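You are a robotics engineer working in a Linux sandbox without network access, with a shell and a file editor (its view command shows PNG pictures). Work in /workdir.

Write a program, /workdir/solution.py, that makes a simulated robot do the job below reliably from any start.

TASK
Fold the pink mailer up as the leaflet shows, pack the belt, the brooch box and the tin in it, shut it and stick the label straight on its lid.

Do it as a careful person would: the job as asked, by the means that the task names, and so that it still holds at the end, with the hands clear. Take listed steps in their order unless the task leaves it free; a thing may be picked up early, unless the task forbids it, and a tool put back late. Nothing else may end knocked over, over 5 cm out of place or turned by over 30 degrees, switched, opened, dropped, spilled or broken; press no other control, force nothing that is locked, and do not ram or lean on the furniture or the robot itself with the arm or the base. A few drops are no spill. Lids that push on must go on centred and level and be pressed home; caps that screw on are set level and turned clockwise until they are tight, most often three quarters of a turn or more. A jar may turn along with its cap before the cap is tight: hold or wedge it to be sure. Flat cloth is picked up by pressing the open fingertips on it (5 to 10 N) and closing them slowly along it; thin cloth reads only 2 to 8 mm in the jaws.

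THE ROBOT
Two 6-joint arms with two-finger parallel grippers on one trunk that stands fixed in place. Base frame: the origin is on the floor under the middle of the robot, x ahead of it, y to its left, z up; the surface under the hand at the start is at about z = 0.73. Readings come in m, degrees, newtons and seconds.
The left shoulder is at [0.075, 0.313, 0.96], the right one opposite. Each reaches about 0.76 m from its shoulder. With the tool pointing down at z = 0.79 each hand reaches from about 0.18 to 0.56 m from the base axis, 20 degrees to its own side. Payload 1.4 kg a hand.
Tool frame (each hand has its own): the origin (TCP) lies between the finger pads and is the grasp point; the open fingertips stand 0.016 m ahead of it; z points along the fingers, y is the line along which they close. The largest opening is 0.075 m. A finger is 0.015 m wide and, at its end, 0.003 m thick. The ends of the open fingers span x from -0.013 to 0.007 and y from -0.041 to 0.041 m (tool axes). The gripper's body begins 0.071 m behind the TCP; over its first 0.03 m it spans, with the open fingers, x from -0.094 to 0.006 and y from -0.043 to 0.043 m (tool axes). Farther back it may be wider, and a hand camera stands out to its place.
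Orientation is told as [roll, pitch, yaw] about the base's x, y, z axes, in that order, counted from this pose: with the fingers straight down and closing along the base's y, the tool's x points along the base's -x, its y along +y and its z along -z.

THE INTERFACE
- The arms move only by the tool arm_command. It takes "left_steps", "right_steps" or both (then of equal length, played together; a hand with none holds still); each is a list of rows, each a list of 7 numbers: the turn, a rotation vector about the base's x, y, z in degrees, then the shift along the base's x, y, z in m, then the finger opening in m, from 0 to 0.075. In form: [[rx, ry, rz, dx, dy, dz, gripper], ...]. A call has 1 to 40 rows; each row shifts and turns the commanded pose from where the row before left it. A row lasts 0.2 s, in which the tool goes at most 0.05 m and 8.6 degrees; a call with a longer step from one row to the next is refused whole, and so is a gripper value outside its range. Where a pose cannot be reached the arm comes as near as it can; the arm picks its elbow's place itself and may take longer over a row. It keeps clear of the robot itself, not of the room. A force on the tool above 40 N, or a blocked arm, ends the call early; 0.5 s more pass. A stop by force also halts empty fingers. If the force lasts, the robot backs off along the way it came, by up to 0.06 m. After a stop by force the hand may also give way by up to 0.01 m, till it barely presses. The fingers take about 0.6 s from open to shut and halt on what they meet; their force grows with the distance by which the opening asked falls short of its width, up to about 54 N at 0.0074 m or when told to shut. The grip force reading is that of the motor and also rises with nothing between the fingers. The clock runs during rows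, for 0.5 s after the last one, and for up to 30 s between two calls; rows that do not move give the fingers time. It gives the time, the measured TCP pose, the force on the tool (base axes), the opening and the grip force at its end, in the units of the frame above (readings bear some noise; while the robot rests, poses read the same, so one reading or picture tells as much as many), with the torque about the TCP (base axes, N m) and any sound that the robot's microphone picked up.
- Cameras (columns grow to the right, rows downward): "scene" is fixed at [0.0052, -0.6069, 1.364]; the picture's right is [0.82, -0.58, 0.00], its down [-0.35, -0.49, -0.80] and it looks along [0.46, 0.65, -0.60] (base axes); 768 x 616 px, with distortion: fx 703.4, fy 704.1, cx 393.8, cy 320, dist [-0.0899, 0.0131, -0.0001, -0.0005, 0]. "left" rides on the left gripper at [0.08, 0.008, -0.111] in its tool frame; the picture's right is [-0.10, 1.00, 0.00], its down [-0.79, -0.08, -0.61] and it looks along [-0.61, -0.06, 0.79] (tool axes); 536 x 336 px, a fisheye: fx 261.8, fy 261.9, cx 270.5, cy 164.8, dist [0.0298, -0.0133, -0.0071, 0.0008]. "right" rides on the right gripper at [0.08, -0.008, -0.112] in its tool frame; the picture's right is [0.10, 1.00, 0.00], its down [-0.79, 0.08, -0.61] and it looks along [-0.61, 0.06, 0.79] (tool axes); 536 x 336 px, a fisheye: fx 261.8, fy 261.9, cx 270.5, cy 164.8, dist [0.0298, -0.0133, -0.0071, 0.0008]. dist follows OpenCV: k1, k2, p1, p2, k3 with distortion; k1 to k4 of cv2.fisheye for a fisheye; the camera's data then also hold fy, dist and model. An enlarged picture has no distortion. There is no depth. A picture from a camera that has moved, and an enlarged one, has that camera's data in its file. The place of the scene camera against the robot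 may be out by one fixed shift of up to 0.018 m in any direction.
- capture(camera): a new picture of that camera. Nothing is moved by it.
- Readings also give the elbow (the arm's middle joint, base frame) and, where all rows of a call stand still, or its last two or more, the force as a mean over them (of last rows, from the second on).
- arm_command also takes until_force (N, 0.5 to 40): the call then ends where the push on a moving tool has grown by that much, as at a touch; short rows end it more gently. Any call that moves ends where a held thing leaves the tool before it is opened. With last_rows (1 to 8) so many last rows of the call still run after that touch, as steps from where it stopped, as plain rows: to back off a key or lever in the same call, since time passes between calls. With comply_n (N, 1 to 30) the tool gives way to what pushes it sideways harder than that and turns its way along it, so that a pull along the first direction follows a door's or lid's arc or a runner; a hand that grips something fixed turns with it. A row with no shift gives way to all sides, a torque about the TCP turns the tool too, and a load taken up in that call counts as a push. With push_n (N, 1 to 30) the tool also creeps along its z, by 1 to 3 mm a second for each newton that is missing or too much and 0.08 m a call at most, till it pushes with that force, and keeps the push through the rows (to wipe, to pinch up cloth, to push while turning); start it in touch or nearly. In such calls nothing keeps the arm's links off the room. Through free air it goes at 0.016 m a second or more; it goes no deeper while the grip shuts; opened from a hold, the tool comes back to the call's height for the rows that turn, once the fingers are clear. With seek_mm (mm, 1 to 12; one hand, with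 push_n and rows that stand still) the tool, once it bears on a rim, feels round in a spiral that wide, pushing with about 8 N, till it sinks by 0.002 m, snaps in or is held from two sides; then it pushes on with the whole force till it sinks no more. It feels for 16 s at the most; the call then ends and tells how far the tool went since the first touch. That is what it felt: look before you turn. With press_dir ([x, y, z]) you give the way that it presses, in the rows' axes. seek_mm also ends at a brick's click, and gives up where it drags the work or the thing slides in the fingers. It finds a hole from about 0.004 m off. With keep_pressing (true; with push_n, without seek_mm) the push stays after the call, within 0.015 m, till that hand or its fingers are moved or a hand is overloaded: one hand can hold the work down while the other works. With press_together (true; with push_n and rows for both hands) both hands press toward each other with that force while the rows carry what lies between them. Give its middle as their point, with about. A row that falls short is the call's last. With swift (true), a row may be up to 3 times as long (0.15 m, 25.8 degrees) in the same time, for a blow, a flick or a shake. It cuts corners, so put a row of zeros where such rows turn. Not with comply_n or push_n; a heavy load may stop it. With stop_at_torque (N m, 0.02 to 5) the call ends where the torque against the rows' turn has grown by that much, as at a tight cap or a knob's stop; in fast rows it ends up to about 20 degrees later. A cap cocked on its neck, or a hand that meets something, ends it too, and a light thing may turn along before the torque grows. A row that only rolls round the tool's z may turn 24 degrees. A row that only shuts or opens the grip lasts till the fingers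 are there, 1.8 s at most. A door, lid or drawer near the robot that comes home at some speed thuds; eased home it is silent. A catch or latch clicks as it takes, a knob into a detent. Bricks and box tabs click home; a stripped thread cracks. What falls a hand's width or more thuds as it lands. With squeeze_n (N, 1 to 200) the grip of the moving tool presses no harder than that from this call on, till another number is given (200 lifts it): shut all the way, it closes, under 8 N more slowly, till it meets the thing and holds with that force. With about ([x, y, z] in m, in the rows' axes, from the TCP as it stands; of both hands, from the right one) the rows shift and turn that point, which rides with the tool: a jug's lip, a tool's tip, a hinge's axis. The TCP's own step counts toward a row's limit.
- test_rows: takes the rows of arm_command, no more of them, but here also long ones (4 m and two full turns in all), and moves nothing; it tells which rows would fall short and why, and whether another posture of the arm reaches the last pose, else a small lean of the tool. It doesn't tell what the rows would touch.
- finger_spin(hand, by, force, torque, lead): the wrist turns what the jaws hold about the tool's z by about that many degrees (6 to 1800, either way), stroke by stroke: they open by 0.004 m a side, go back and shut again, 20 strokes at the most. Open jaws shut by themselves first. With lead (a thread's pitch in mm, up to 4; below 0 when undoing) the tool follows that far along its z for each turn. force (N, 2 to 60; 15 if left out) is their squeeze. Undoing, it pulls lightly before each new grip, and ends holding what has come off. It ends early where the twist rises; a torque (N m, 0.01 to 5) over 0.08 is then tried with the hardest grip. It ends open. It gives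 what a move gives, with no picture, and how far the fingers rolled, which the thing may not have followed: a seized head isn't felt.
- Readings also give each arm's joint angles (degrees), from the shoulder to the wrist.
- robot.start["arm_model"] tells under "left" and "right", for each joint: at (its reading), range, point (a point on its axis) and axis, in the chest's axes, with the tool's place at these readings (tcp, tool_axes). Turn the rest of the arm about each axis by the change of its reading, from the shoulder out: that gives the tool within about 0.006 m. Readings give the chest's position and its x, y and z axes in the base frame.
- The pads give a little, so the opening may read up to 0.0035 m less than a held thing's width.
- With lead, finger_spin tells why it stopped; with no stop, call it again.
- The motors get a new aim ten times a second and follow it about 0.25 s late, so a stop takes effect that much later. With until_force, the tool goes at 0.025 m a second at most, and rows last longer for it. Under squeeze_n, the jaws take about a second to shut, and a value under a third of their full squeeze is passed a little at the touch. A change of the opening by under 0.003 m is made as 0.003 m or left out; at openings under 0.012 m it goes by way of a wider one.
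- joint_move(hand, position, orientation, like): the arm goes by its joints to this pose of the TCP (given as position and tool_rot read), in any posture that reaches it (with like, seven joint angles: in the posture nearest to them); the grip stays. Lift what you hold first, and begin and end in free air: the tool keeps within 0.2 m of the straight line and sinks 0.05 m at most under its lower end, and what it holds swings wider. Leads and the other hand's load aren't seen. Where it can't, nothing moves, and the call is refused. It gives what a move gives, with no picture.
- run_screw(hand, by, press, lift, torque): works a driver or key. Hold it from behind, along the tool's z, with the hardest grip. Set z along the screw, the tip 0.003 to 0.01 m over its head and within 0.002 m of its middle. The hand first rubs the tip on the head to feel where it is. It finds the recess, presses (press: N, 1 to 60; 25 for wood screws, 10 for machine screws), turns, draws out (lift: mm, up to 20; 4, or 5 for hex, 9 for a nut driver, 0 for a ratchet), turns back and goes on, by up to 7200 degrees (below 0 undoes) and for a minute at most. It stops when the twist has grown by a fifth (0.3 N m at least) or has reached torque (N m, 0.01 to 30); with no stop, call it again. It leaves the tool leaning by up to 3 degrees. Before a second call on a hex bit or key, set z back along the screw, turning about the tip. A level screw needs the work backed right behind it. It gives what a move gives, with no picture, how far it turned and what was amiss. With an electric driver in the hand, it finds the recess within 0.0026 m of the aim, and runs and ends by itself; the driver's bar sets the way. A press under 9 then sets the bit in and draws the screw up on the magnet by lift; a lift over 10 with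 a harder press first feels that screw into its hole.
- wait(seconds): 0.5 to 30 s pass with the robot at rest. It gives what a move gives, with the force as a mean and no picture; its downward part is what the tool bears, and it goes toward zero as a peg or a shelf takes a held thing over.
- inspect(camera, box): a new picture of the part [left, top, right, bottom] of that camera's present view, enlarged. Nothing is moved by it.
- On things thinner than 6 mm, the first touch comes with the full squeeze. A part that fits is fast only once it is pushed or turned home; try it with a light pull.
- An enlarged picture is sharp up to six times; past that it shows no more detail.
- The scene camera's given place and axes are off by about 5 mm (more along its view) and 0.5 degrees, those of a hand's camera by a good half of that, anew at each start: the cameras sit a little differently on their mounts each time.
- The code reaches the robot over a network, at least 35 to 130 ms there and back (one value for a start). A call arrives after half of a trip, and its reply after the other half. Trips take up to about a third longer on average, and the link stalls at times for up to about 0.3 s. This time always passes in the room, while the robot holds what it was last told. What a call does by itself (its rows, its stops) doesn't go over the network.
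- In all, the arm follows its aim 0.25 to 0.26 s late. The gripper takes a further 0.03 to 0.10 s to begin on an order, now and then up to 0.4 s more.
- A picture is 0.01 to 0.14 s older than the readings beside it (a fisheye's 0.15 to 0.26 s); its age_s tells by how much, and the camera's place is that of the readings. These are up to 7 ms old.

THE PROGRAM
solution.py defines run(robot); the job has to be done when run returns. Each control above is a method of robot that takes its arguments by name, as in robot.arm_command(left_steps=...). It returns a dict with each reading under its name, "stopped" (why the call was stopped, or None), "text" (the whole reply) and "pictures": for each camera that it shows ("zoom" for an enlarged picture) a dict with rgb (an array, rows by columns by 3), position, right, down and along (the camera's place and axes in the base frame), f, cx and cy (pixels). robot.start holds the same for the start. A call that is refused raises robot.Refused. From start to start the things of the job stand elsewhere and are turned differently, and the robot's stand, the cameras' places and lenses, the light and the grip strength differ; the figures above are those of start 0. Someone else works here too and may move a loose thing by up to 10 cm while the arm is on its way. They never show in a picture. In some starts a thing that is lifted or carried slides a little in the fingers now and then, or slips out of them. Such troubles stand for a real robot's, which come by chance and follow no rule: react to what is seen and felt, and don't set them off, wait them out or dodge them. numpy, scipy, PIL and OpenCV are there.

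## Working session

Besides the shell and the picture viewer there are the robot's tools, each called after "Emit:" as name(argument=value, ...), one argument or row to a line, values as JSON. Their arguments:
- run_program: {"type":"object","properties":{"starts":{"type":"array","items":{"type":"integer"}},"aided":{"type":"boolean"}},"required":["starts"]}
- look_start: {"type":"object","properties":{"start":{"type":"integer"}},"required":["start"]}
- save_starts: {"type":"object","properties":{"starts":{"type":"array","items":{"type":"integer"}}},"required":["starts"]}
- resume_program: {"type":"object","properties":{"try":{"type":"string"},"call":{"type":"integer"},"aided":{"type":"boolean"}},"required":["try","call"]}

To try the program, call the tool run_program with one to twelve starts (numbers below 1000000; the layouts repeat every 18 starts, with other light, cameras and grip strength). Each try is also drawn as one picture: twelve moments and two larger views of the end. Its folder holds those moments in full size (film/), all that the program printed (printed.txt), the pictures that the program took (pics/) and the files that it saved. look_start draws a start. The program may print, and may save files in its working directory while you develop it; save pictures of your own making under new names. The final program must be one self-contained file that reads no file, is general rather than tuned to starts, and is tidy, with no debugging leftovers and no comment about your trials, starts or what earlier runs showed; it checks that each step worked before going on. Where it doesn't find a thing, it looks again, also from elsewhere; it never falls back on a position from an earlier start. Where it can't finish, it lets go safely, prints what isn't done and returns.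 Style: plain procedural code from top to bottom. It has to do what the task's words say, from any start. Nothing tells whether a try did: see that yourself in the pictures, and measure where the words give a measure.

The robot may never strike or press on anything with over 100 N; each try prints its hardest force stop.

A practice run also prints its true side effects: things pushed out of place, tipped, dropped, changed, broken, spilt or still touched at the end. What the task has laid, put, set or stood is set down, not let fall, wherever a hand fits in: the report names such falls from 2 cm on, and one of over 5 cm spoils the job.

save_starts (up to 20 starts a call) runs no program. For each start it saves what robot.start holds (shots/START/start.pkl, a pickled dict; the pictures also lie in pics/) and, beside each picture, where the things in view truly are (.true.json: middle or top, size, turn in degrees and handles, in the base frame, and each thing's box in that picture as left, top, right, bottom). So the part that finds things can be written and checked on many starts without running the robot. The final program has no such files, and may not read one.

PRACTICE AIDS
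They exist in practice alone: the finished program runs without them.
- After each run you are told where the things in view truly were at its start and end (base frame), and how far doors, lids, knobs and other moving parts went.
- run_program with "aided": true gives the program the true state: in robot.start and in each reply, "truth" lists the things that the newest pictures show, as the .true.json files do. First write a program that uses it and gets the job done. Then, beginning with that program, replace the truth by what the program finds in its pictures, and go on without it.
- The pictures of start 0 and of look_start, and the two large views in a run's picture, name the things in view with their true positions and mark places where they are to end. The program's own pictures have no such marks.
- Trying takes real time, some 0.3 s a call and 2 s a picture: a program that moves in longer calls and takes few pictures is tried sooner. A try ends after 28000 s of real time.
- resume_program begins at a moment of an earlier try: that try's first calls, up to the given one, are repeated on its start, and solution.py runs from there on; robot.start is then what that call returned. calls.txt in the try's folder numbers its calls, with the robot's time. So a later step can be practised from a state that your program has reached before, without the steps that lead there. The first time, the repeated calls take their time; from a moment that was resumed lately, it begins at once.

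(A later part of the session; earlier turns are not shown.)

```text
truly, parts that move: pink mailer front wall turns from 90 (shut) to 0 (open) degrees: 0 at the start, 0 to 143.6 on the way, 89.3 at the end; pink mailer right front ear turns from 90 (shut) to 0 (open) degrees: -0 at the start, -19.8 to 160.7 on the way, 89.5 at the end; pink mailer left front ear turns from 90 (shut) to 0 (open) degrees: -0 at the start, -19.8 to 161.7 on the way, 89.5 at the end; pink mailer right outer wall turns from 90 (shut) to 0 (open) degrees: -0 at the start, -0.1 to 90.4 on the way, 89.5 at the end; pink mailer left outer wall turns from 90 (shut) to 0 (open) degrees: -0 at the start, -0.1 to 90.5 on the way, 89.5 at the end; pink mailer back wall turns from 90 (shut) to 0 (open) degrees: -0 at the start, -0 to 142.2 on the way, 91.1 at the end; pink mailer right wall top turns from 90 (shut) to 0 (open) degrees: 0 at the start, -0.1 to 98.2 on the way, 90.2 at the end; pink mailer left wall top turns from 90 (shut) to 0 (open) degrees: 0 at the start, -0.2 to 98.1 on the way, 88.8 at the end
The mailer is folded, packed, shut and labelled.

start 1013: the program ran to its end; ended at 2147 s after 1679 calls; force stops 0; side effects: none; picture: runs/103_start1013/film.png
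truly, at the start (base frame, m): pink mailer middle [0.41, -0.113, 0.731], turned -86.0 degrees; belt middle [0.373, 0.278, 0.744], turned -96.0 degrees; pink mailer inside top [0.414, -0.113, 0.733], turned -86.0 degrees; brooch box middle [0.452, 0.27, 0.744], turned -92.0 degrees; tin middle [0.532, 0.262, 0.744], turned -96.0 degrees; label middle [0.438, -0.447, 0.805], turned -64.0 degrees; pink mailer front wall middle [0.326, -0.119, 0.731], turned to 0.0 degrees (shut 90.0, open 0.0); pink mailer right front ear middle [0.335, -0.227, 0.731], turned to -0.0 degrees (shut 90.0, open 0.0); pink mailer right outer wall middle [0.418, -0.232, 0.731], turned to -0.0 degrees (shut 90.0, open 0.0); pink mailer right wall top middle [0.421, -0.266, 0.731], turned to 0.0 degrees (shut 90.0, open 0.0); pink mailer back wall middle [0.495, -0.107, 0.731], turned to -0.0 degrees (shut 90.0, open 0.0); pink mailer right inner wall middle [0.423, -0.299, 0.731], turned to 0.0 degrees (shut 90.0, open 0.0); pink mailer right back ear middle [0.5, -0.216, 0.731], turned to 0.0 degrees (shut 90.0, open 0.0); pink mailer left front ear middle [0.32, -0.011, 0.731], turned to -0.0 degrees (shut 90.0, open 0.0); pink mailer left outer wall middle [0.402, 0.005, 0.731], turned to -0.0 degrees (shut 90.0, open 0.0); pink mailer left wall top middle [0.4, 0.039, 0.731], turned to 0.0 degrees (shut 90.0, open 0.0)
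truly, at the end (base frame, m): label middle [0.375, -0.01, 0.792], turned -79.0 degrees; label feeder middle [0.479, -0.427, 0.767], turned -64.0 degrees; order tray middle [0.452, 0.27, 0.736], turned -96.0 degrees; pink mailer left wall top middle [0.351, 0.095, 0.793], turned to 88.7 degrees (shut 90.0, open 0.0); pink mailer left outer wall middle [0.35, 0.099, 0.762], turned to 89.5 degrees (shut 90.0, open 0.0); pink mailer left inner wall middle [0.352, 0.092, 0.763], turned to 90.6 degrees (shut 90.0, open 0.0); pink mailer left lid wing middle [0.354, 0.088, 0.768], turned to 89.0 degrees (shut 90.0, open 0.0); pink mailer right wall top middle [0.385, -0.072, 0.793], turned to 89.7 degrees (shut 90.0, open 0.0); pink mailer right outer wall middle [0.385, -0.075, 0.762], turned to 89.5 degrees (shut 90.0, open 0.0); pink mailer right inner wall middle [0.384, -0.068, 0.763], turned to 89.6 degrees (shut 90.0, open 0.0); pink mailer right lid wing middle [0.384, -0.063, 0.768], turned to 91.7 degrees (shut 90.0, open 0.0); pink mailer lid middle [0.368, 0.012, 0.79], turned to 91.3 degrees (shut 90.0, open 0.0); pink mailer front wall middle [0.315, 0.001, 0.762], turned to 89.2 degrees (shut 90.0, open 0.0); pink mailer tuck flap middle [0.318, 0.002, 0.761], turned to 88.3 degrees (shut 90.0, open 0.0); pink mailer back wall middle [0.42, 0.022, 0.762], turned to 91.2 degrees (shut 90.0, open 0.0)
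truly, parts that move: pink mailer front wall turns from 90 (shut) to 0 (open) degrees: 0 at the start, 0 to 141 on the way, 89.2 at the end; pink mailer right front ear turns from 90 (shut) to 0 (open) degrees: -0 at the start, -12.8 to 161.4 on the way, 89.5 at the end; pink mailer right outer wall turns from 90 (shut) to 0 (open) degrees: -0 at the start, -0 to 90.4 on the way, 89.5 at the end; pink mailer right wall top turns from 90 (shut) to 0 (open) degrees: 0 at the start, -0.3 to 98.5 on the way, 89.7 at the end; pink mailer back wall turns from 90 (shut) to 0 (open) degrees: -0 at the start, -0 to 140.7 on the way, 91.2 at the end; pink mailer right inner wall turns from 90 (shut) to 0 (open) degrees: 0 at the start, 0 to 104.3 on the way, 89.6 at the end; pink mailer right back ear turns from 90 (shut) to 0 (open) degrees: 0 at the start, -9.3 to 155.6 on the way, 89.5 at the end; pink mailer left front ear turns from 90 (shut) to 0 (open) degrees: -0 at the start, -12.8 to 158.4 on the way, 89.5 at the end
The mailer is folded, packed, shut and labelled.

start 1014: the program ran to its end; ended at 2405 s after 1698 calls; force stops 0; side effects: none; picture: runs/103_start1014/film.png
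truly, at the start (base frame, m): pink mailer middle [0.333, -0.042, 0.731], turned -52.0 degrees; belt middle [0.44, 0.28, 0.744], turned -64.0 degrees; pink mailer inside top [0.336, -0.04, 0.733], turned -52.0 degrees; brooch box middle [0.512, 0.315, 0.744], turned -60.0 degrees; tin middle [0.584, 0.35, 0.744], turned -64.0 degrees; label middle [0.377, -0.314, 0.805], turned -119.0 degrees; pink mailer front wall middle [0.266, -0.094, 0.731], turned to 0.0 degrees (shut 90.0, open 0.0); pink mailer right front ear middle [0.334, -0.179, 0.731], turned to -0.0 degrees (shut 90.0, open 0.0); pink mailer right outer wall middle [0.406, -0.136, 0.731], turned to -0.0 degrees (shut 90.0, open 0.0); pink mailer right wall top middle [0.426, -0.163, 0.731], turned to 0.0 degrees (shut 90.0, open 0.0); pink mailer back wall middle [0.4, 0.01, 0.731], turned to -0.0 degrees (shut 90.0, open 0.0); pink mailer left front ear middle [0.201, -0.007, 0.731], turned to -0.0 degrees (shut 90.0, open 0.0); pink mailer right back ear middle [0.465, -0.077, 0.731], turned to 0.0 degrees (shut 90.0, open 0.0); pink mailer right inner wall middle [0.447, -0.189, 0.731], turned to 0.0 degrees (shut 90.0, open 0.0); pink mailer left outer wall middle [0.26, 0.052, 0.731], turned to -0.0 degrees (shut 90.0, open 0.0); pink mailer left back ear middle [0.332, 0.095, 0.731], turned to 0.0 degrees (shut 90.0, open 0.0)
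truly, at the end (base frame, m): label middle [0.355, -0.022, 0.792], turned -89.0 degrees; label feeder middle [0.416, -0.336, 0.767], turned -119.0 degrees; pink mailer right wall top middle [0.352, -0.083, 0.793], turned to 89.8 degrees (shut 90.0, open 0.0); pink mailer left wall top middle [0.35, 0.087, 0.793], turned to 88.3 degrees (shut 90.0, open 0.0); order tray middle [0.512, 0.315, 0.736], turned -64.0 degrees; pink mailer right outer wall middle [0.352, -0.086, 0.762], turned to 89.5 degrees (shut 90.0, open 0.0); pink mailer left outer wall middle [0.35, 0.091, 0.762], turned to 89.5 degrees (shut 90.0, open 0.0); pink mailer right inner wall middle [0.352, -0.079, 0.763], turned to 89.6 degrees (shut 90.0, open 0.0); pink mailer right lid wing middle [0.353, -0.075, 0.768], turned to 90.1 degrees (shut 90.0, open 0.0); pink mailer left inner wall middle [0.35, 0.083, 0.763], turned to 91.0 degrees (shut 90.0, open 0.0); pink mailer left lid wing middle [0.352, 0.079, 0.768], turned to 91.0 degrees (shut 90.0, open 0.0); yellow t-shirt middle [0.535, -0.525, 0.736], its own corners (two of the hem, then the upper outer ends) [[0.369, -0.649, 0.732], [0.701, -0.649, 0.732], [0.604, -0.546, 0.735], [0.466, -0.541, 0.735]], the middle of its top edge [0.535, -0.625, 0.736], 51% lying open; pink mailer lid middle [0.352, 0.002, 0.79], turned to 91.4 degrees (shut 90.0, open 0.0); pink mailer front wall middle [0.297, 0.002, 0.762], turned to 89.3 degrees (shut 90.0, open 0.0); pink mailer tuck flap middle [0.3, 0.002, 0.761], turned to 88.1 degrees (shut 90.0, open 0.0)
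truly, parts that move: pink mailer front wall turns from 90 (shut) to 0 (open) degrees: 0 at the start, 0 to 141.2 on the way, 89.3 at the end; pink mailer right front ear turns from 90 (shut) to 0 (open) degrees: -0 at the start, -13.2 to 160.4 on the way, 89.5 at the end; pink mailer right outer wall turns from 90 (shut) to 0 (open) degrees: -0 at the start, -0 to 90.4 on the way, 89.5 at the end; pink mailer right wall top turns from 90 (shut) to 0 (open) degrees: 0 at the start, -0.5 to 98.6 on the way, 89.8 at the end; pink mailer back wall turns from 90 (shut) to 0 (open) degrees: -0 at the start, -0 to 142.1 on the way, 91.1 at the end; pink mailer left front ear turns from 90 (shut) to 0 (open) degrees: -0 at the start, -13.2 to 160.9 on the way, 89.5 at the end; pink mailer right back ear turns from 90 (shut) to 0 (open) degrees: 0 at the start, -12.4 to 159.1 on the way, 89.5 at the end; pink mailer right inner wall turns from 90 (shut) to 0 (open) degrees: 0 at the start, 0 to 107.3 on the way, 89.6 at the end
The mailer is folded, packed, shut and labelled.

start 1015: the program ran to its end; ended at 2199 s after 1713 calls; force stops 0; side effects: none; picture: runs/103_start1015/film.png
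truly, at the start (base frame, m): pink mailer middle [0.461, -0.117, 0.731], turned -95.0 degrees; belt middle [0.618, 0.167, 0.744], turned -1.0 degrees; pink mailer inside top [0.465, -0.118, 0.733], turned -95.0 degrees; brooch box middle [0.619, 0.247, 0.744], turned 3.0 degrees; tin middle [0.62, 0.327, 0.744], turned -1.0 degrees; label middle [0.489, -0.442, 0.805], turned -93.0 degrees; label feeder middle [0.534, -0.445, 0.767], turned -93.0 degrees; pink mailer right inner wall middle [0.445, -0.303, 0.731], turned to 0.0 degrees (shut 90.0, open 0.0); pink mailer right wall top middle [0.448, -0.27, 0.731], turned to 0.0 degrees (shut 90.0, open 0.0); pink mailer right front ear middle [0.369, -0.219, 0.731], turned to -0.0 degrees (shut 90.0, open 0.0); pink mailer right outer wall middle [0.451, -0.236, 0.731], turned to -0.0 degrees (shut 90.0, open 0.0); pink mailer right back ear middle [0.535, -0.233, 0.731], turned to 0.0 degrees (shut 90.0, open 0.0); yellow t-shirt middle [0.685, -0.625, 0.736], its own corners (two of the hem, then the upper outer ends) [[0.519, -0.749, 0.732], [0.851, -0.749, 0.732], [0.754, -0.646, 0.735], [0.616, -0.641, 0.735]], the middle of its top edge [0.685, -0.725, 0.736], 51% lying open
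truly, at the end (base frame, m): label middle [0.401, -0.036, 0.792], turned -93.0 degrees; label feeder middle [0.534, -0.445, 0.767], turned -93.0 degrees; pink mailer right wall top middle [0.397, -0.094, 0.793], turned to 90.3 degrees (shut 90.0, open 0.0); pink mailer right outer wall middle [0.397, -0.097, 0.762], turned to 89.5 degrees (shut 90.0, open 0.0); pink mailer right inner wall middle [0.397, -0.09, 0.763], turned to 89.1 degrees (shut 90.0, open 0.0); pink mailer left wall top middle [0.405, 0.077, 0.793], turned to 88.3 degrees (shut 90.0, open 0.0); pink mailer left outer wall middle [0.405, 0.08, 0.762], turned to 89.5 degrees (shut 90.0, open 0.0); pink mailer left inner wall middle [0.405, 0.073, 0.763], turned to 91.0 degrees (shut 90.0, open 0.0); pink mailer left lid wing middle [0.406, 0.068, 0.768], turned to 89.6 degrees (shut 90.0, open 0.0); pink mailer front wall middle [0.347, -0.006, 0.762], turned to 89.4 degrees (shut 90.0, open 0.0); pink mailer tuck flap middle [0.35, -0.006, 0.761], turned to 88.1 degrees (shut 90.0, open 0.0); pink mailer lid middle [0.401, -0.009, 0.79], turned to 91.5 degrees (shut 90.0, open 0.0)
truly, parts that move: pink mailer right inner wall turns from 90 (shut) to 0 (open) degrees: 0 at the start, 0 to 109.4 on the way, 89.1 at the end; pink mailer right wall top turns from 90 (shut) to 0 (open) degrees: 0 at the start, -0.1 to 98.5 on the way, 90.3 at the end; pink mailer right front ear turns from 90 (shut) to 0 (open) degrees: -0 at the start, -9.1 to 160.5 on the way, 89.5 at the end; pink mailer right outer wall turns from 90 (shut) to 0 (open) degrees: -0 at the start, -0.1 to 90.4 on the way, 89.5 at the end; pink mailer right back ear turns from 90 (shut) to 0 (open) degrees: 0 at the start, -12.5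 to 150.8 on the way, 89.5 at the end; pink mailer left inner wall turns from 90 (shut) to 0 (open) degrees: 0 at the start, 0 to 107.3 on the way, 91 at the end; pink mailer front wall turns from 90 (shut) to 0 (open) degrees: 0 at the start, 0 to 139.3 on the way, 89.4 at the end; pink mailer left front ear turns from 90 (shut) to 0 (open) degrees: -0 at the start, -9.1 to 159.3 on the way, 89.5 at the end
The mailer is folded, packed, shut and labelled.

start 1016: the program ran to its end; ended at 2425 s after 1897 calls; force stops 1, the hardest at 40 N; side effects: none; picture: runs/103_start1016/film.png
truly, at the start (base frame, m): pink mailer middle [0.501, -0.044, 0.731], turned -52.0 degrees; belt middle [0.577, 0.314, 0.744], turned 40.0 degrees; pink mailer inside top [0.504, -0.042, 0.733], turned -52.0 degrees; brooch box middle [0.525, 0.375, 0.744], turned 44.0 degrees; tin middle [0.473, 0.436, 0.744], turned 40.0 degrees; label middle [0.479, -0.348, 0.805], turned -80.0 degrees; label feeder middle [0.523, -0.34, 0.767], turned -80.0 degrees; order tray middle [0.525, 0.375, 0.736], turned 40.0 degrees; pink mailer right front ear middle [0.501, -0.181, 0.731], turned to -0.0 degrees (shut 90.0, open 0.0); pink mailer front wall middle [0.434, -0.096, 0.731], turned to 0.0 degrees (shut 90.0, open 0.0)
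truly, at the end (base frame, m): pink mailer middle [0.443, -0.041, 0.731], turned -77.0 degrees; belt middle [0.457, 0.015, 0.741], turned 50.0 degrees; brooch box middle [0.478, -0.074, 0.741], turned 13.0 degrees; tin middle [0.421, -0.039, 0.741], turned 49.0 degrees; label middle [0.479, -0.348, 0.805], turned -80.0 degrees; label feeder middle [0.523, -0.34, 0.767], turned -80.0 degrees; pink mailer right lid wing middle [0.457, -0.116, 0.805], turned to 91.5 degrees (shut 90.0, open 0.0); order tray middle [0.525, 0.375, 0.736], turned 40.0 degrees; pink mailer right wall top middle [0.462, -0.124, 0.793], turned to 88.9 degrees (shut 90.0, open 0.0); pink mailer tuck flap middle [0.386, -0.054, 0.844], turned to 55.1 degrees (shut 90.0, open 0.0); pink mailer right outer wall middle [0.463, -0.127, 0.762], turned to 89.6 degrees (shut 90.0, open 0.0); pink mailer front wall middle [0.391, -0.053, 0.762], turned to 90.9 degrees (shut 90.0, open 0.0); pink mailer lid middle [0.453, -0.039, 0.823], turned to 53.5 degrees (shut 90.0, open 0.0); pink mailer left wall top middle [0.424, 0.042, 0.793], turned to 87.7 degrees (shut 90.0, open 0.0); pink mailer left lid wing middle [0.423, 0.033, 0.805], turned to 91.3 degrees (shut 90.0, open 0.0); pink mailer left outer wall middle [0.423, 0.045, 0.762], turned to 89.6 degrees (shut 90.0, open 0.0)
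truly, parts that move: pink mailer right front ear turns from 90 (shut) to 0 (open) degrees: -0 at the start, -8.4 to 160.5 on the way, 89.5 at the end; pink mailer front wall turns from 90 (shut) to 0 (open) degrees: 0 at the start, 0 to 139 on the way, 90.9 at the end; pink mailer left inner wall turns from 90 (shut) to 0 (open) degrees: 0 at the start, 0 to 106.1 on the way, 91.7 at the end; pink mailer left wall top turns from 90 (shut) to 0 (open) degrees: 0 at the start, -0.1 to 89.9 on the way, 87.7 at the end; pink mailer left outer wall turns from 90 (shut) to 0 (open) degrees: -0 at the start, -0.7 to 90.5 on the way, 89.6 at the end; pink mailer left back ear turns from 90 (shut) to 0 (open) degrees: 0 at the start, -6.8 to 158.1 on the way, 89.5 at the end; pink mailer left front ear turns from 90 (shut) to 0 (open) degrees: -0 at the start, -8.4 to 158.2 on the way, 89.5 at the end; pink mailer right outer wall turns from 90 (shut) to 0 (open) degrees: -0 at the start, -0.2 to 90.4 on the way, 89.6 at the end
Trouble: the arms cannot make a move: right hand would fall short: row 17 (row 17: joint 4 at its end (1 is at the shoulder); short by 0.008 m and 0.0 degrees; no clear posture reaches the last pose from here; it does with the tool turned by [0.0, -15.0, 0.0] degrees about the base axes)
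Giving up: it did not work in several tries
Not done: shutting the lid; sticking the label on

start 1017: the program ran to its end; ended at 2169 s after 1669 calls; force stops 1, the hardest at 40 N; side effects: none; picture: runs/103_start1017/film.png
truly, at the start (base frame, m): pink mailer middle [0.297, -0.024, 0.731], turned -96.0 degrees; belt middle [0.456, 0.426, 0.744], turned 131.0 degrees; pink mailer inside top [0.301, -0.025, 0.733], turned -96.0 degrees; brooch box middle [0.396, 0.373, 0.744], turned 135.0 degrees; tin middle [0.336, 0.32, 0.744], turned 131.0 degrees; label middle [0.39, -0.288, 0.805], turned -75.0 degrees; pink mailer front wall middle [0.213, -0.015, 0.731], turned to 0.0 degrees (shut 90.0, open 0.0); pink mailer right outer wall middle [0.284, -0.143, 0.731], turned to -0.0 degrees (shut 90.0, open 0.0); pink mailer right front ear middle [0.202, -0.123, 0.731], turned to -0.0 degrees (shut 90.0, open 0.0); pink mailer back wall middle [0.381, -0.034, 0.731], turned to -0.0 degrees (shut 90.0, open 0.0); pink mailer right wall top middle [0.28, -0.176, 0.731], turned to 0.0 degrees (shut 90.0, open 0.0); pink mailer right back ear middle [0.368, -0.141, 0.731], turned to 0.0 degrees (shut 90.0, open 0.0); pink mailer left front ear middle [0.226, 0.093, 0.731], turned to -0.0 degrees (shut 90.0, open 0.0); pink mailer left outer wall middle [0.31, 0.094, 0.731], turned to -0.0 degrees (shut 90.0, open 0.0); pink mailer right inner wall middle [0.277, -0.209, 0.731], turned to 0.0 degrees (shut 90.0, open 0.0); pink mailer left back ear middle [0.391, 0.075, 0.731], turned to 0.0 degrees (shut 90.0, open 0.0)
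truly, at the end (base frame, m): label middle [0.374, -0.004, 0.792], turned -77.0 degrees; order tray middle [0.396, 0.373, 0.736], turned 131.0 degrees; label feeder middle [0.433, -0.276, 0.767], turned -75.0 degrees; pink mailer left wall top middle [0.35, 0.098, 0.793], turned to 87.9 degrees (shut 90.0, open 0.0); pink mailer left outer wall middle [0.349, 0.102, 0.762], turned to 89.5 degrees (shut 90.0, open 0.0); pink mailer left inner wall middle [0.351, 0.095, 0.763], turned to 91.5 degrees (shut 90.0, open 0.0); pink mailer left lid wing middle [0.353, 0.089, 0.768], turned to 93.9 degrees (shut 90.0, open 0.0); pink mailer right wall top middle [0.39, -0.067, 0.793], turned to 89.9 degrees (shut 90.0, open 0.0); yellow t-shirt middle [0.535, -0.525, 0.736], its own corners (two of the hem, then the upper outer ends) [[0.369, -0.649, 0.732], [0.701, -0.649, 0.732], [0.604, -0.546, 0.735], [0.466, -0.541, 0.735]], the middle of its top edge [0.535, -0.625, 0.736], 51% lying open; pink mailer right outer wall middle [0.391, -0.07, 0.762], turned to 89.5 degrees (shut 90.0, open 0.0); pink mailer right inner wall middle [0.389, -0.064, 0.763], turned to 89.4 degrees (shut 90.0, open 0.0); pink mailer right lid wing middle [0.389, -0.059, 0.768], turned to 89.1 degrees (shut 90.0, open 0.0); pink mailer lid middle [0.37, 0.016, 0.79], turned to 91.3 degrees (shut 90.0, open 0.0); pink mailer front wall middle [0.317, 0.003, 0.762], turned to 89.2 degrees (shut 90.0, open 0.0); pink mailer tuck flap middle [0.32, 0.003, 0.761], turned to 88.3 degrees (shut 90.0, open 0.0); pink mailer back wall middle [0.422, 0.028, 0.762], turned to 91.2 degrees (shut 90.0, open 0.0)
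truly, parts that move: pink mailer front wall turns from 90 (shut) to 0 (open) degrees: 0 at the start, 0 to 140.1 on the way, 89.2 at the end; pink mailer right outer wall turns from 90 (shut) to 0 (open) degrees: -0 at the start, -0.5 to 90.4 on the way, 89.5 at the end; pink mailer right front ear turns from 90 (shut) to 0 (open) degrees: -0 at the start, -10.8 to 160.4 on the way, 89.5 at the end; pink mailer back wall turns from 90 (shut) to 0 (open) degrees: -0 at the start, -0 to 141.5 on the way, 91.2 at the end; pink mailer right wall top turns from 90 (shut) to 0 (open) degrees: 0 at the start, -0.1 to 98.5 on the way, 89.9 at the end; pink mailer right back ear turns from 90 (shut) to 0 (open) degrees: 0 at the start, -11.1 to 151.6 on the way, 89.5 at the end; pink mailer left front ear turns from 90 (shut) to 0 (open) degrees: -0 at the start, -10.8 to 160.2 on the way, 89.5 at the end; pink mailer left outer wall turns from 90 (shut) to 0 (open) degrees: -0 at the start, -0 to 91 on the way, 89.5 at the end
The mailer is folded, packed, shut and labelled.

start 1018: the program ran to its end; ended at 2455 s after 1784 calls; force stops 0; side effects: none; picture: runs/103_start1018/film.png
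truly, at the start (base frame, m): pink mailer middle [0.33, -0.008, 0.731], turned -109.0 degrees; belt middle [0.605, 0.311, 0.744], turned 79.0 degrees; pink mailer inside top [0.334, -0.009, 0.733], turned -109.0 degrees; brooch box middle [0.526, 0.326, 0.744], turned 83.0 degrees; tin middle [0.448, 0.341, 0.744], turned 79.0 degrees; label middle [0.421, -0.247, 0.805], turned -110.0 degrees; pink mailer right front ear middle [0.215, -0.083, 0.731], turned to -0.0 degrees (shut 90.0, open 0.0); pink mailer right outer wall middle [0.29, -0.12, 0.731], turned to -0.0 degrees (shut 90.0, open 0.0); pink mailer front wall middle [0.25, 0.02, 0.731], turned to 0.0 degrees (shut 90.0, open 0.0); pink mailer right wall top middle [0.279, -0.152, 0.731], turned to 0.0 degrees (shut 90.0, open 0.0); pink mailer right inner wall middle [0.268, -0.183, 0.731], turned to 0.0 degrees (shut 90.0, open 0.0); pink mailer right back ear middle [0.372, -0.138, 0.731], turned to 0.0 degrees (shut 90.0, open 0.0); pink mailer back wall middle [0.41, -0.036, 0.731], turned to -0.0 degrees (shut 90.0, open 0.0); pink mailer left front ear middle [0.287, 0.123, 0.731], turned to -0.0 degrees (shut 90.0, open 0.0); pink mailer left outer wall middle [0.369, 0.105, 0.731], turned to -0.0 degrees (shut 90.0, open 0.0); pink mailer left inner wall middle [0.391, 0.168, 0.731], turned to 0.0 degrees (shut 90.0, open 0.0)
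truly, at the end (base frame, m): label middle [0.36, -0.035, 0.792], turned -84.0 degrees; label feeder middle [0.463, -0.262, 0.767], turned -110.0 degrees; order tray middle [0.526, 0.326, 0.736], turned 79.0 degrees; pink mailer left wall top middle [0.352, 0.07, 0.793], turned to 89.8 degrees (shut 90.0, open 0.0); pink mailer right wall top middle [0.367, -0.1, 0.793], turned to 90.1 degrees (shut 90.0, open 0.0); pink mailer left outer wall middle [0.351, 0.073, 0.762], turned to 89.5 degrees (shut 90.0, open 0.0); pink mailer right outer wall middle [0.367, -0.103, 0.762], turned to 89.5 degrees (shut 90.0, open 0.0); pink mailer left inner wall middle [0.352, 0.066, 0.763], turned to 89.5 degrees (shut 90.0, open 0.0); pink mailer left lid wing middle [0.353, 0.062, 0.768], turned to 89.8 degrees (shut 90.0, open 0.0); pink mailer right inner wall middle [0.367, -0.096, 0.763], turned to 89.2 degrees (shut 90.0, open 0.0); pink mailer right lid wing middle [0.367, -0.091, 0.768], turned to 92.2 degrees (shut 90.0, open 0.0); pink mailer front wall middle [0.305, -0.02, 0.762], turned to 89.2 degrees (shut 90.0, open 0.0); pink mailer tuck flap middle [0.308, -0.02, 0.761], turned to 88.2 degrees (shut 90.0, open 0.0); pink mailer lid middle [0.36, -0.015, 0.79], turned to 91.3 degrees (shut 90.0, open 0.0); yellow t-shirt middle [0.585, -0.525, 0.736], its own corners (two of the hem, then the upper outer ends) [[0.419, -0.649, 0.732], [0.751, -0.649, 0.732], [0.654, -0.546, 0.735], [0.516, -0.541, 0.735]], the middle of its top edge [0.585, -0.625, 0.736], 51% lying open
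truly, parts that move: pink mailer right front ear turns from 90 (shut) to 0 (open) degrees: -0 at the start, -11.9 to 159.8 on the way, 89.5 at the end; pink mailer right outer wall turns from 90 (shut) to 0 (open) degrees: -0 at the start, -0.6 to 90.4 on the way, 89.5 at the end; pink mailer front wall turns from 90 (shut) to 0 (open) degrees: 0 at the start, 0 to 140.6 on the way, 89.2 at the end; pink mailer right wall top turns from 90 (shut) to 0 (open) degrees: 0 at the start, -0.7 to 98.7 on the way, 90.1 at the end; pink mailer right inner wall turns from 90 (shut) to 0 (open) degrees: 0 at the start, 0 to 110.4 on the way, 89.2 at the end; pink mailer right back ear turns from 90 (shut) to 0 (open) degrees: 0 at the start, -12.5 to 160.7 on the way, 89.5 at the end; pink mailer back wall turns from 90 (shut) to 0 (open) degrees: -0 at the start, -0.1 to 142.2 on the way, 91.2 at the end; pink mailer left front ear turns from 90 (shut) to 0 (open) degrees: -0 at the start, -11.9 to 159.8 on the way, 89.5 at the end
The mailer is folded, packed, shut and labelled.
```

```bash
cd /workdir && ls runs/103_start1016 && ls runs/103_start1016/pics | wc -l && grep -c . runs/103_start1016/calls.txt && sed -n 1,3p runs/103_start1016/calls.txt | cut -c1-200 && grep -n -iE "stop|force" runs/103_start1016/calls.txt | head -10 | cut -c1-200; grep -nE "wait|joint_move|capture" runs/103_start1016/calls.txt | tail -75 | awk '{printf "%s ", $0; if(NR%3==0) print ""}' | cut -c1-230
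```

```text
calls.txt
film
film.png
pics
printed.txt
solution.py
340
1897
1 0.2 s test_rows
2 1.1 s arm_command
3 2.2 s joint_move
1040:1040 1393.3 s capture 1043:1043 1399.1 s capture 1048:1048 1410.8 s capture 
1051:1051 1417.0 s capture 1056:1056 1425.6 s capture 1111:1111 1482.5 s capture 
1114:1114 1485.8 s capture 1117:1117 1491.9 s capture 1122:1122 1500.5 s capture 
1125:1125 1503.5 s capture 1128:1128 1509.4 s capture 1135:1135 1524.0 s capture 
1138:1138 1531.0 s capture 1143:1143 1535.5 s capture 1180:1180 1575.9 s capture 
1183:1183 1579.1 s capture 1186:1186 1585.1 s capture 1191:1191 1593.7 s capture 
1194:1194 1596.8 s capture 1197:1197 1602.7 s capture 1202:1202 1615.7 s capture 
1231:1231 1643.6 s capture 1234:1234 1646.8 s capture 1237:1237 1652.9 s capture 
1294:1294 1711.6 s wait 1299:1299 1719.5 s capture 1302:1302 1724.2 s capture 
1305:1305 1730.2 s capture 1344:1344 1769.2 s wait 1357:1357 1788.7 s capture 
1360:1360 1791.8 s capture 1363:1363 1797.9 s capture 1368:1368 1805.8 s capture 
1371:1371 1809.1 s capture 1374:1374 1812.5 s capture 1403:1403 1839.6 s capture 
1406:1406 1842.8 s capture 1409:1409 1848.9 s capture 1446:1446 1885.7 s wait 
1459:1459 1904.7 s capture 1462:1462 1907.7 s capture 1465:1465 1913.6 s capture 
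1470:1470 1921.5 s capture 1473:1473 1924.5 s capture 1476:1476 1930.2 s capture 
1565:1565 2035.7 s capture 1568:1568 2038.5 s capture 1571:1571 2041.7 s capture 
1576:1576 2050.3 s capture 1579:1579 2053.1 s capture 1582:1582 2056.5 s capture 
1646:1646 2126.1 s capture 1649:1649 2129.1 s capture 1652:1652 2132.4 s capture 
1657:1657 2141.0 s capture 1660:1660 2143.6 s capture 1663:1663 2147.0 s capture 
1726:1726 2218.5 s capture 1729:1729 2221.1 s capture 1732:1732 2225.9 s capture 
1737:1737 2236.6 s capture 1740:1740 2239.5 s capture 1743:1743 2242.7 s capture 
1798:1798 2308.4 s capture 1801:1801 2310.8 s capture 1804:1804 2315.7 s capture 
1809:1809 2324.0 s capture 1812:1812 2327.2 s capture 1815:1815 2330.4 s capture 
1878:1878 2399.3 s capture 1881:1881 2401.7 s capture 1884:1884 2406.6 s capture 
1889:1889 2414.9 s capture 1892:1892 2418.2 s capture 1895:1895 2421.4 s capture 
```

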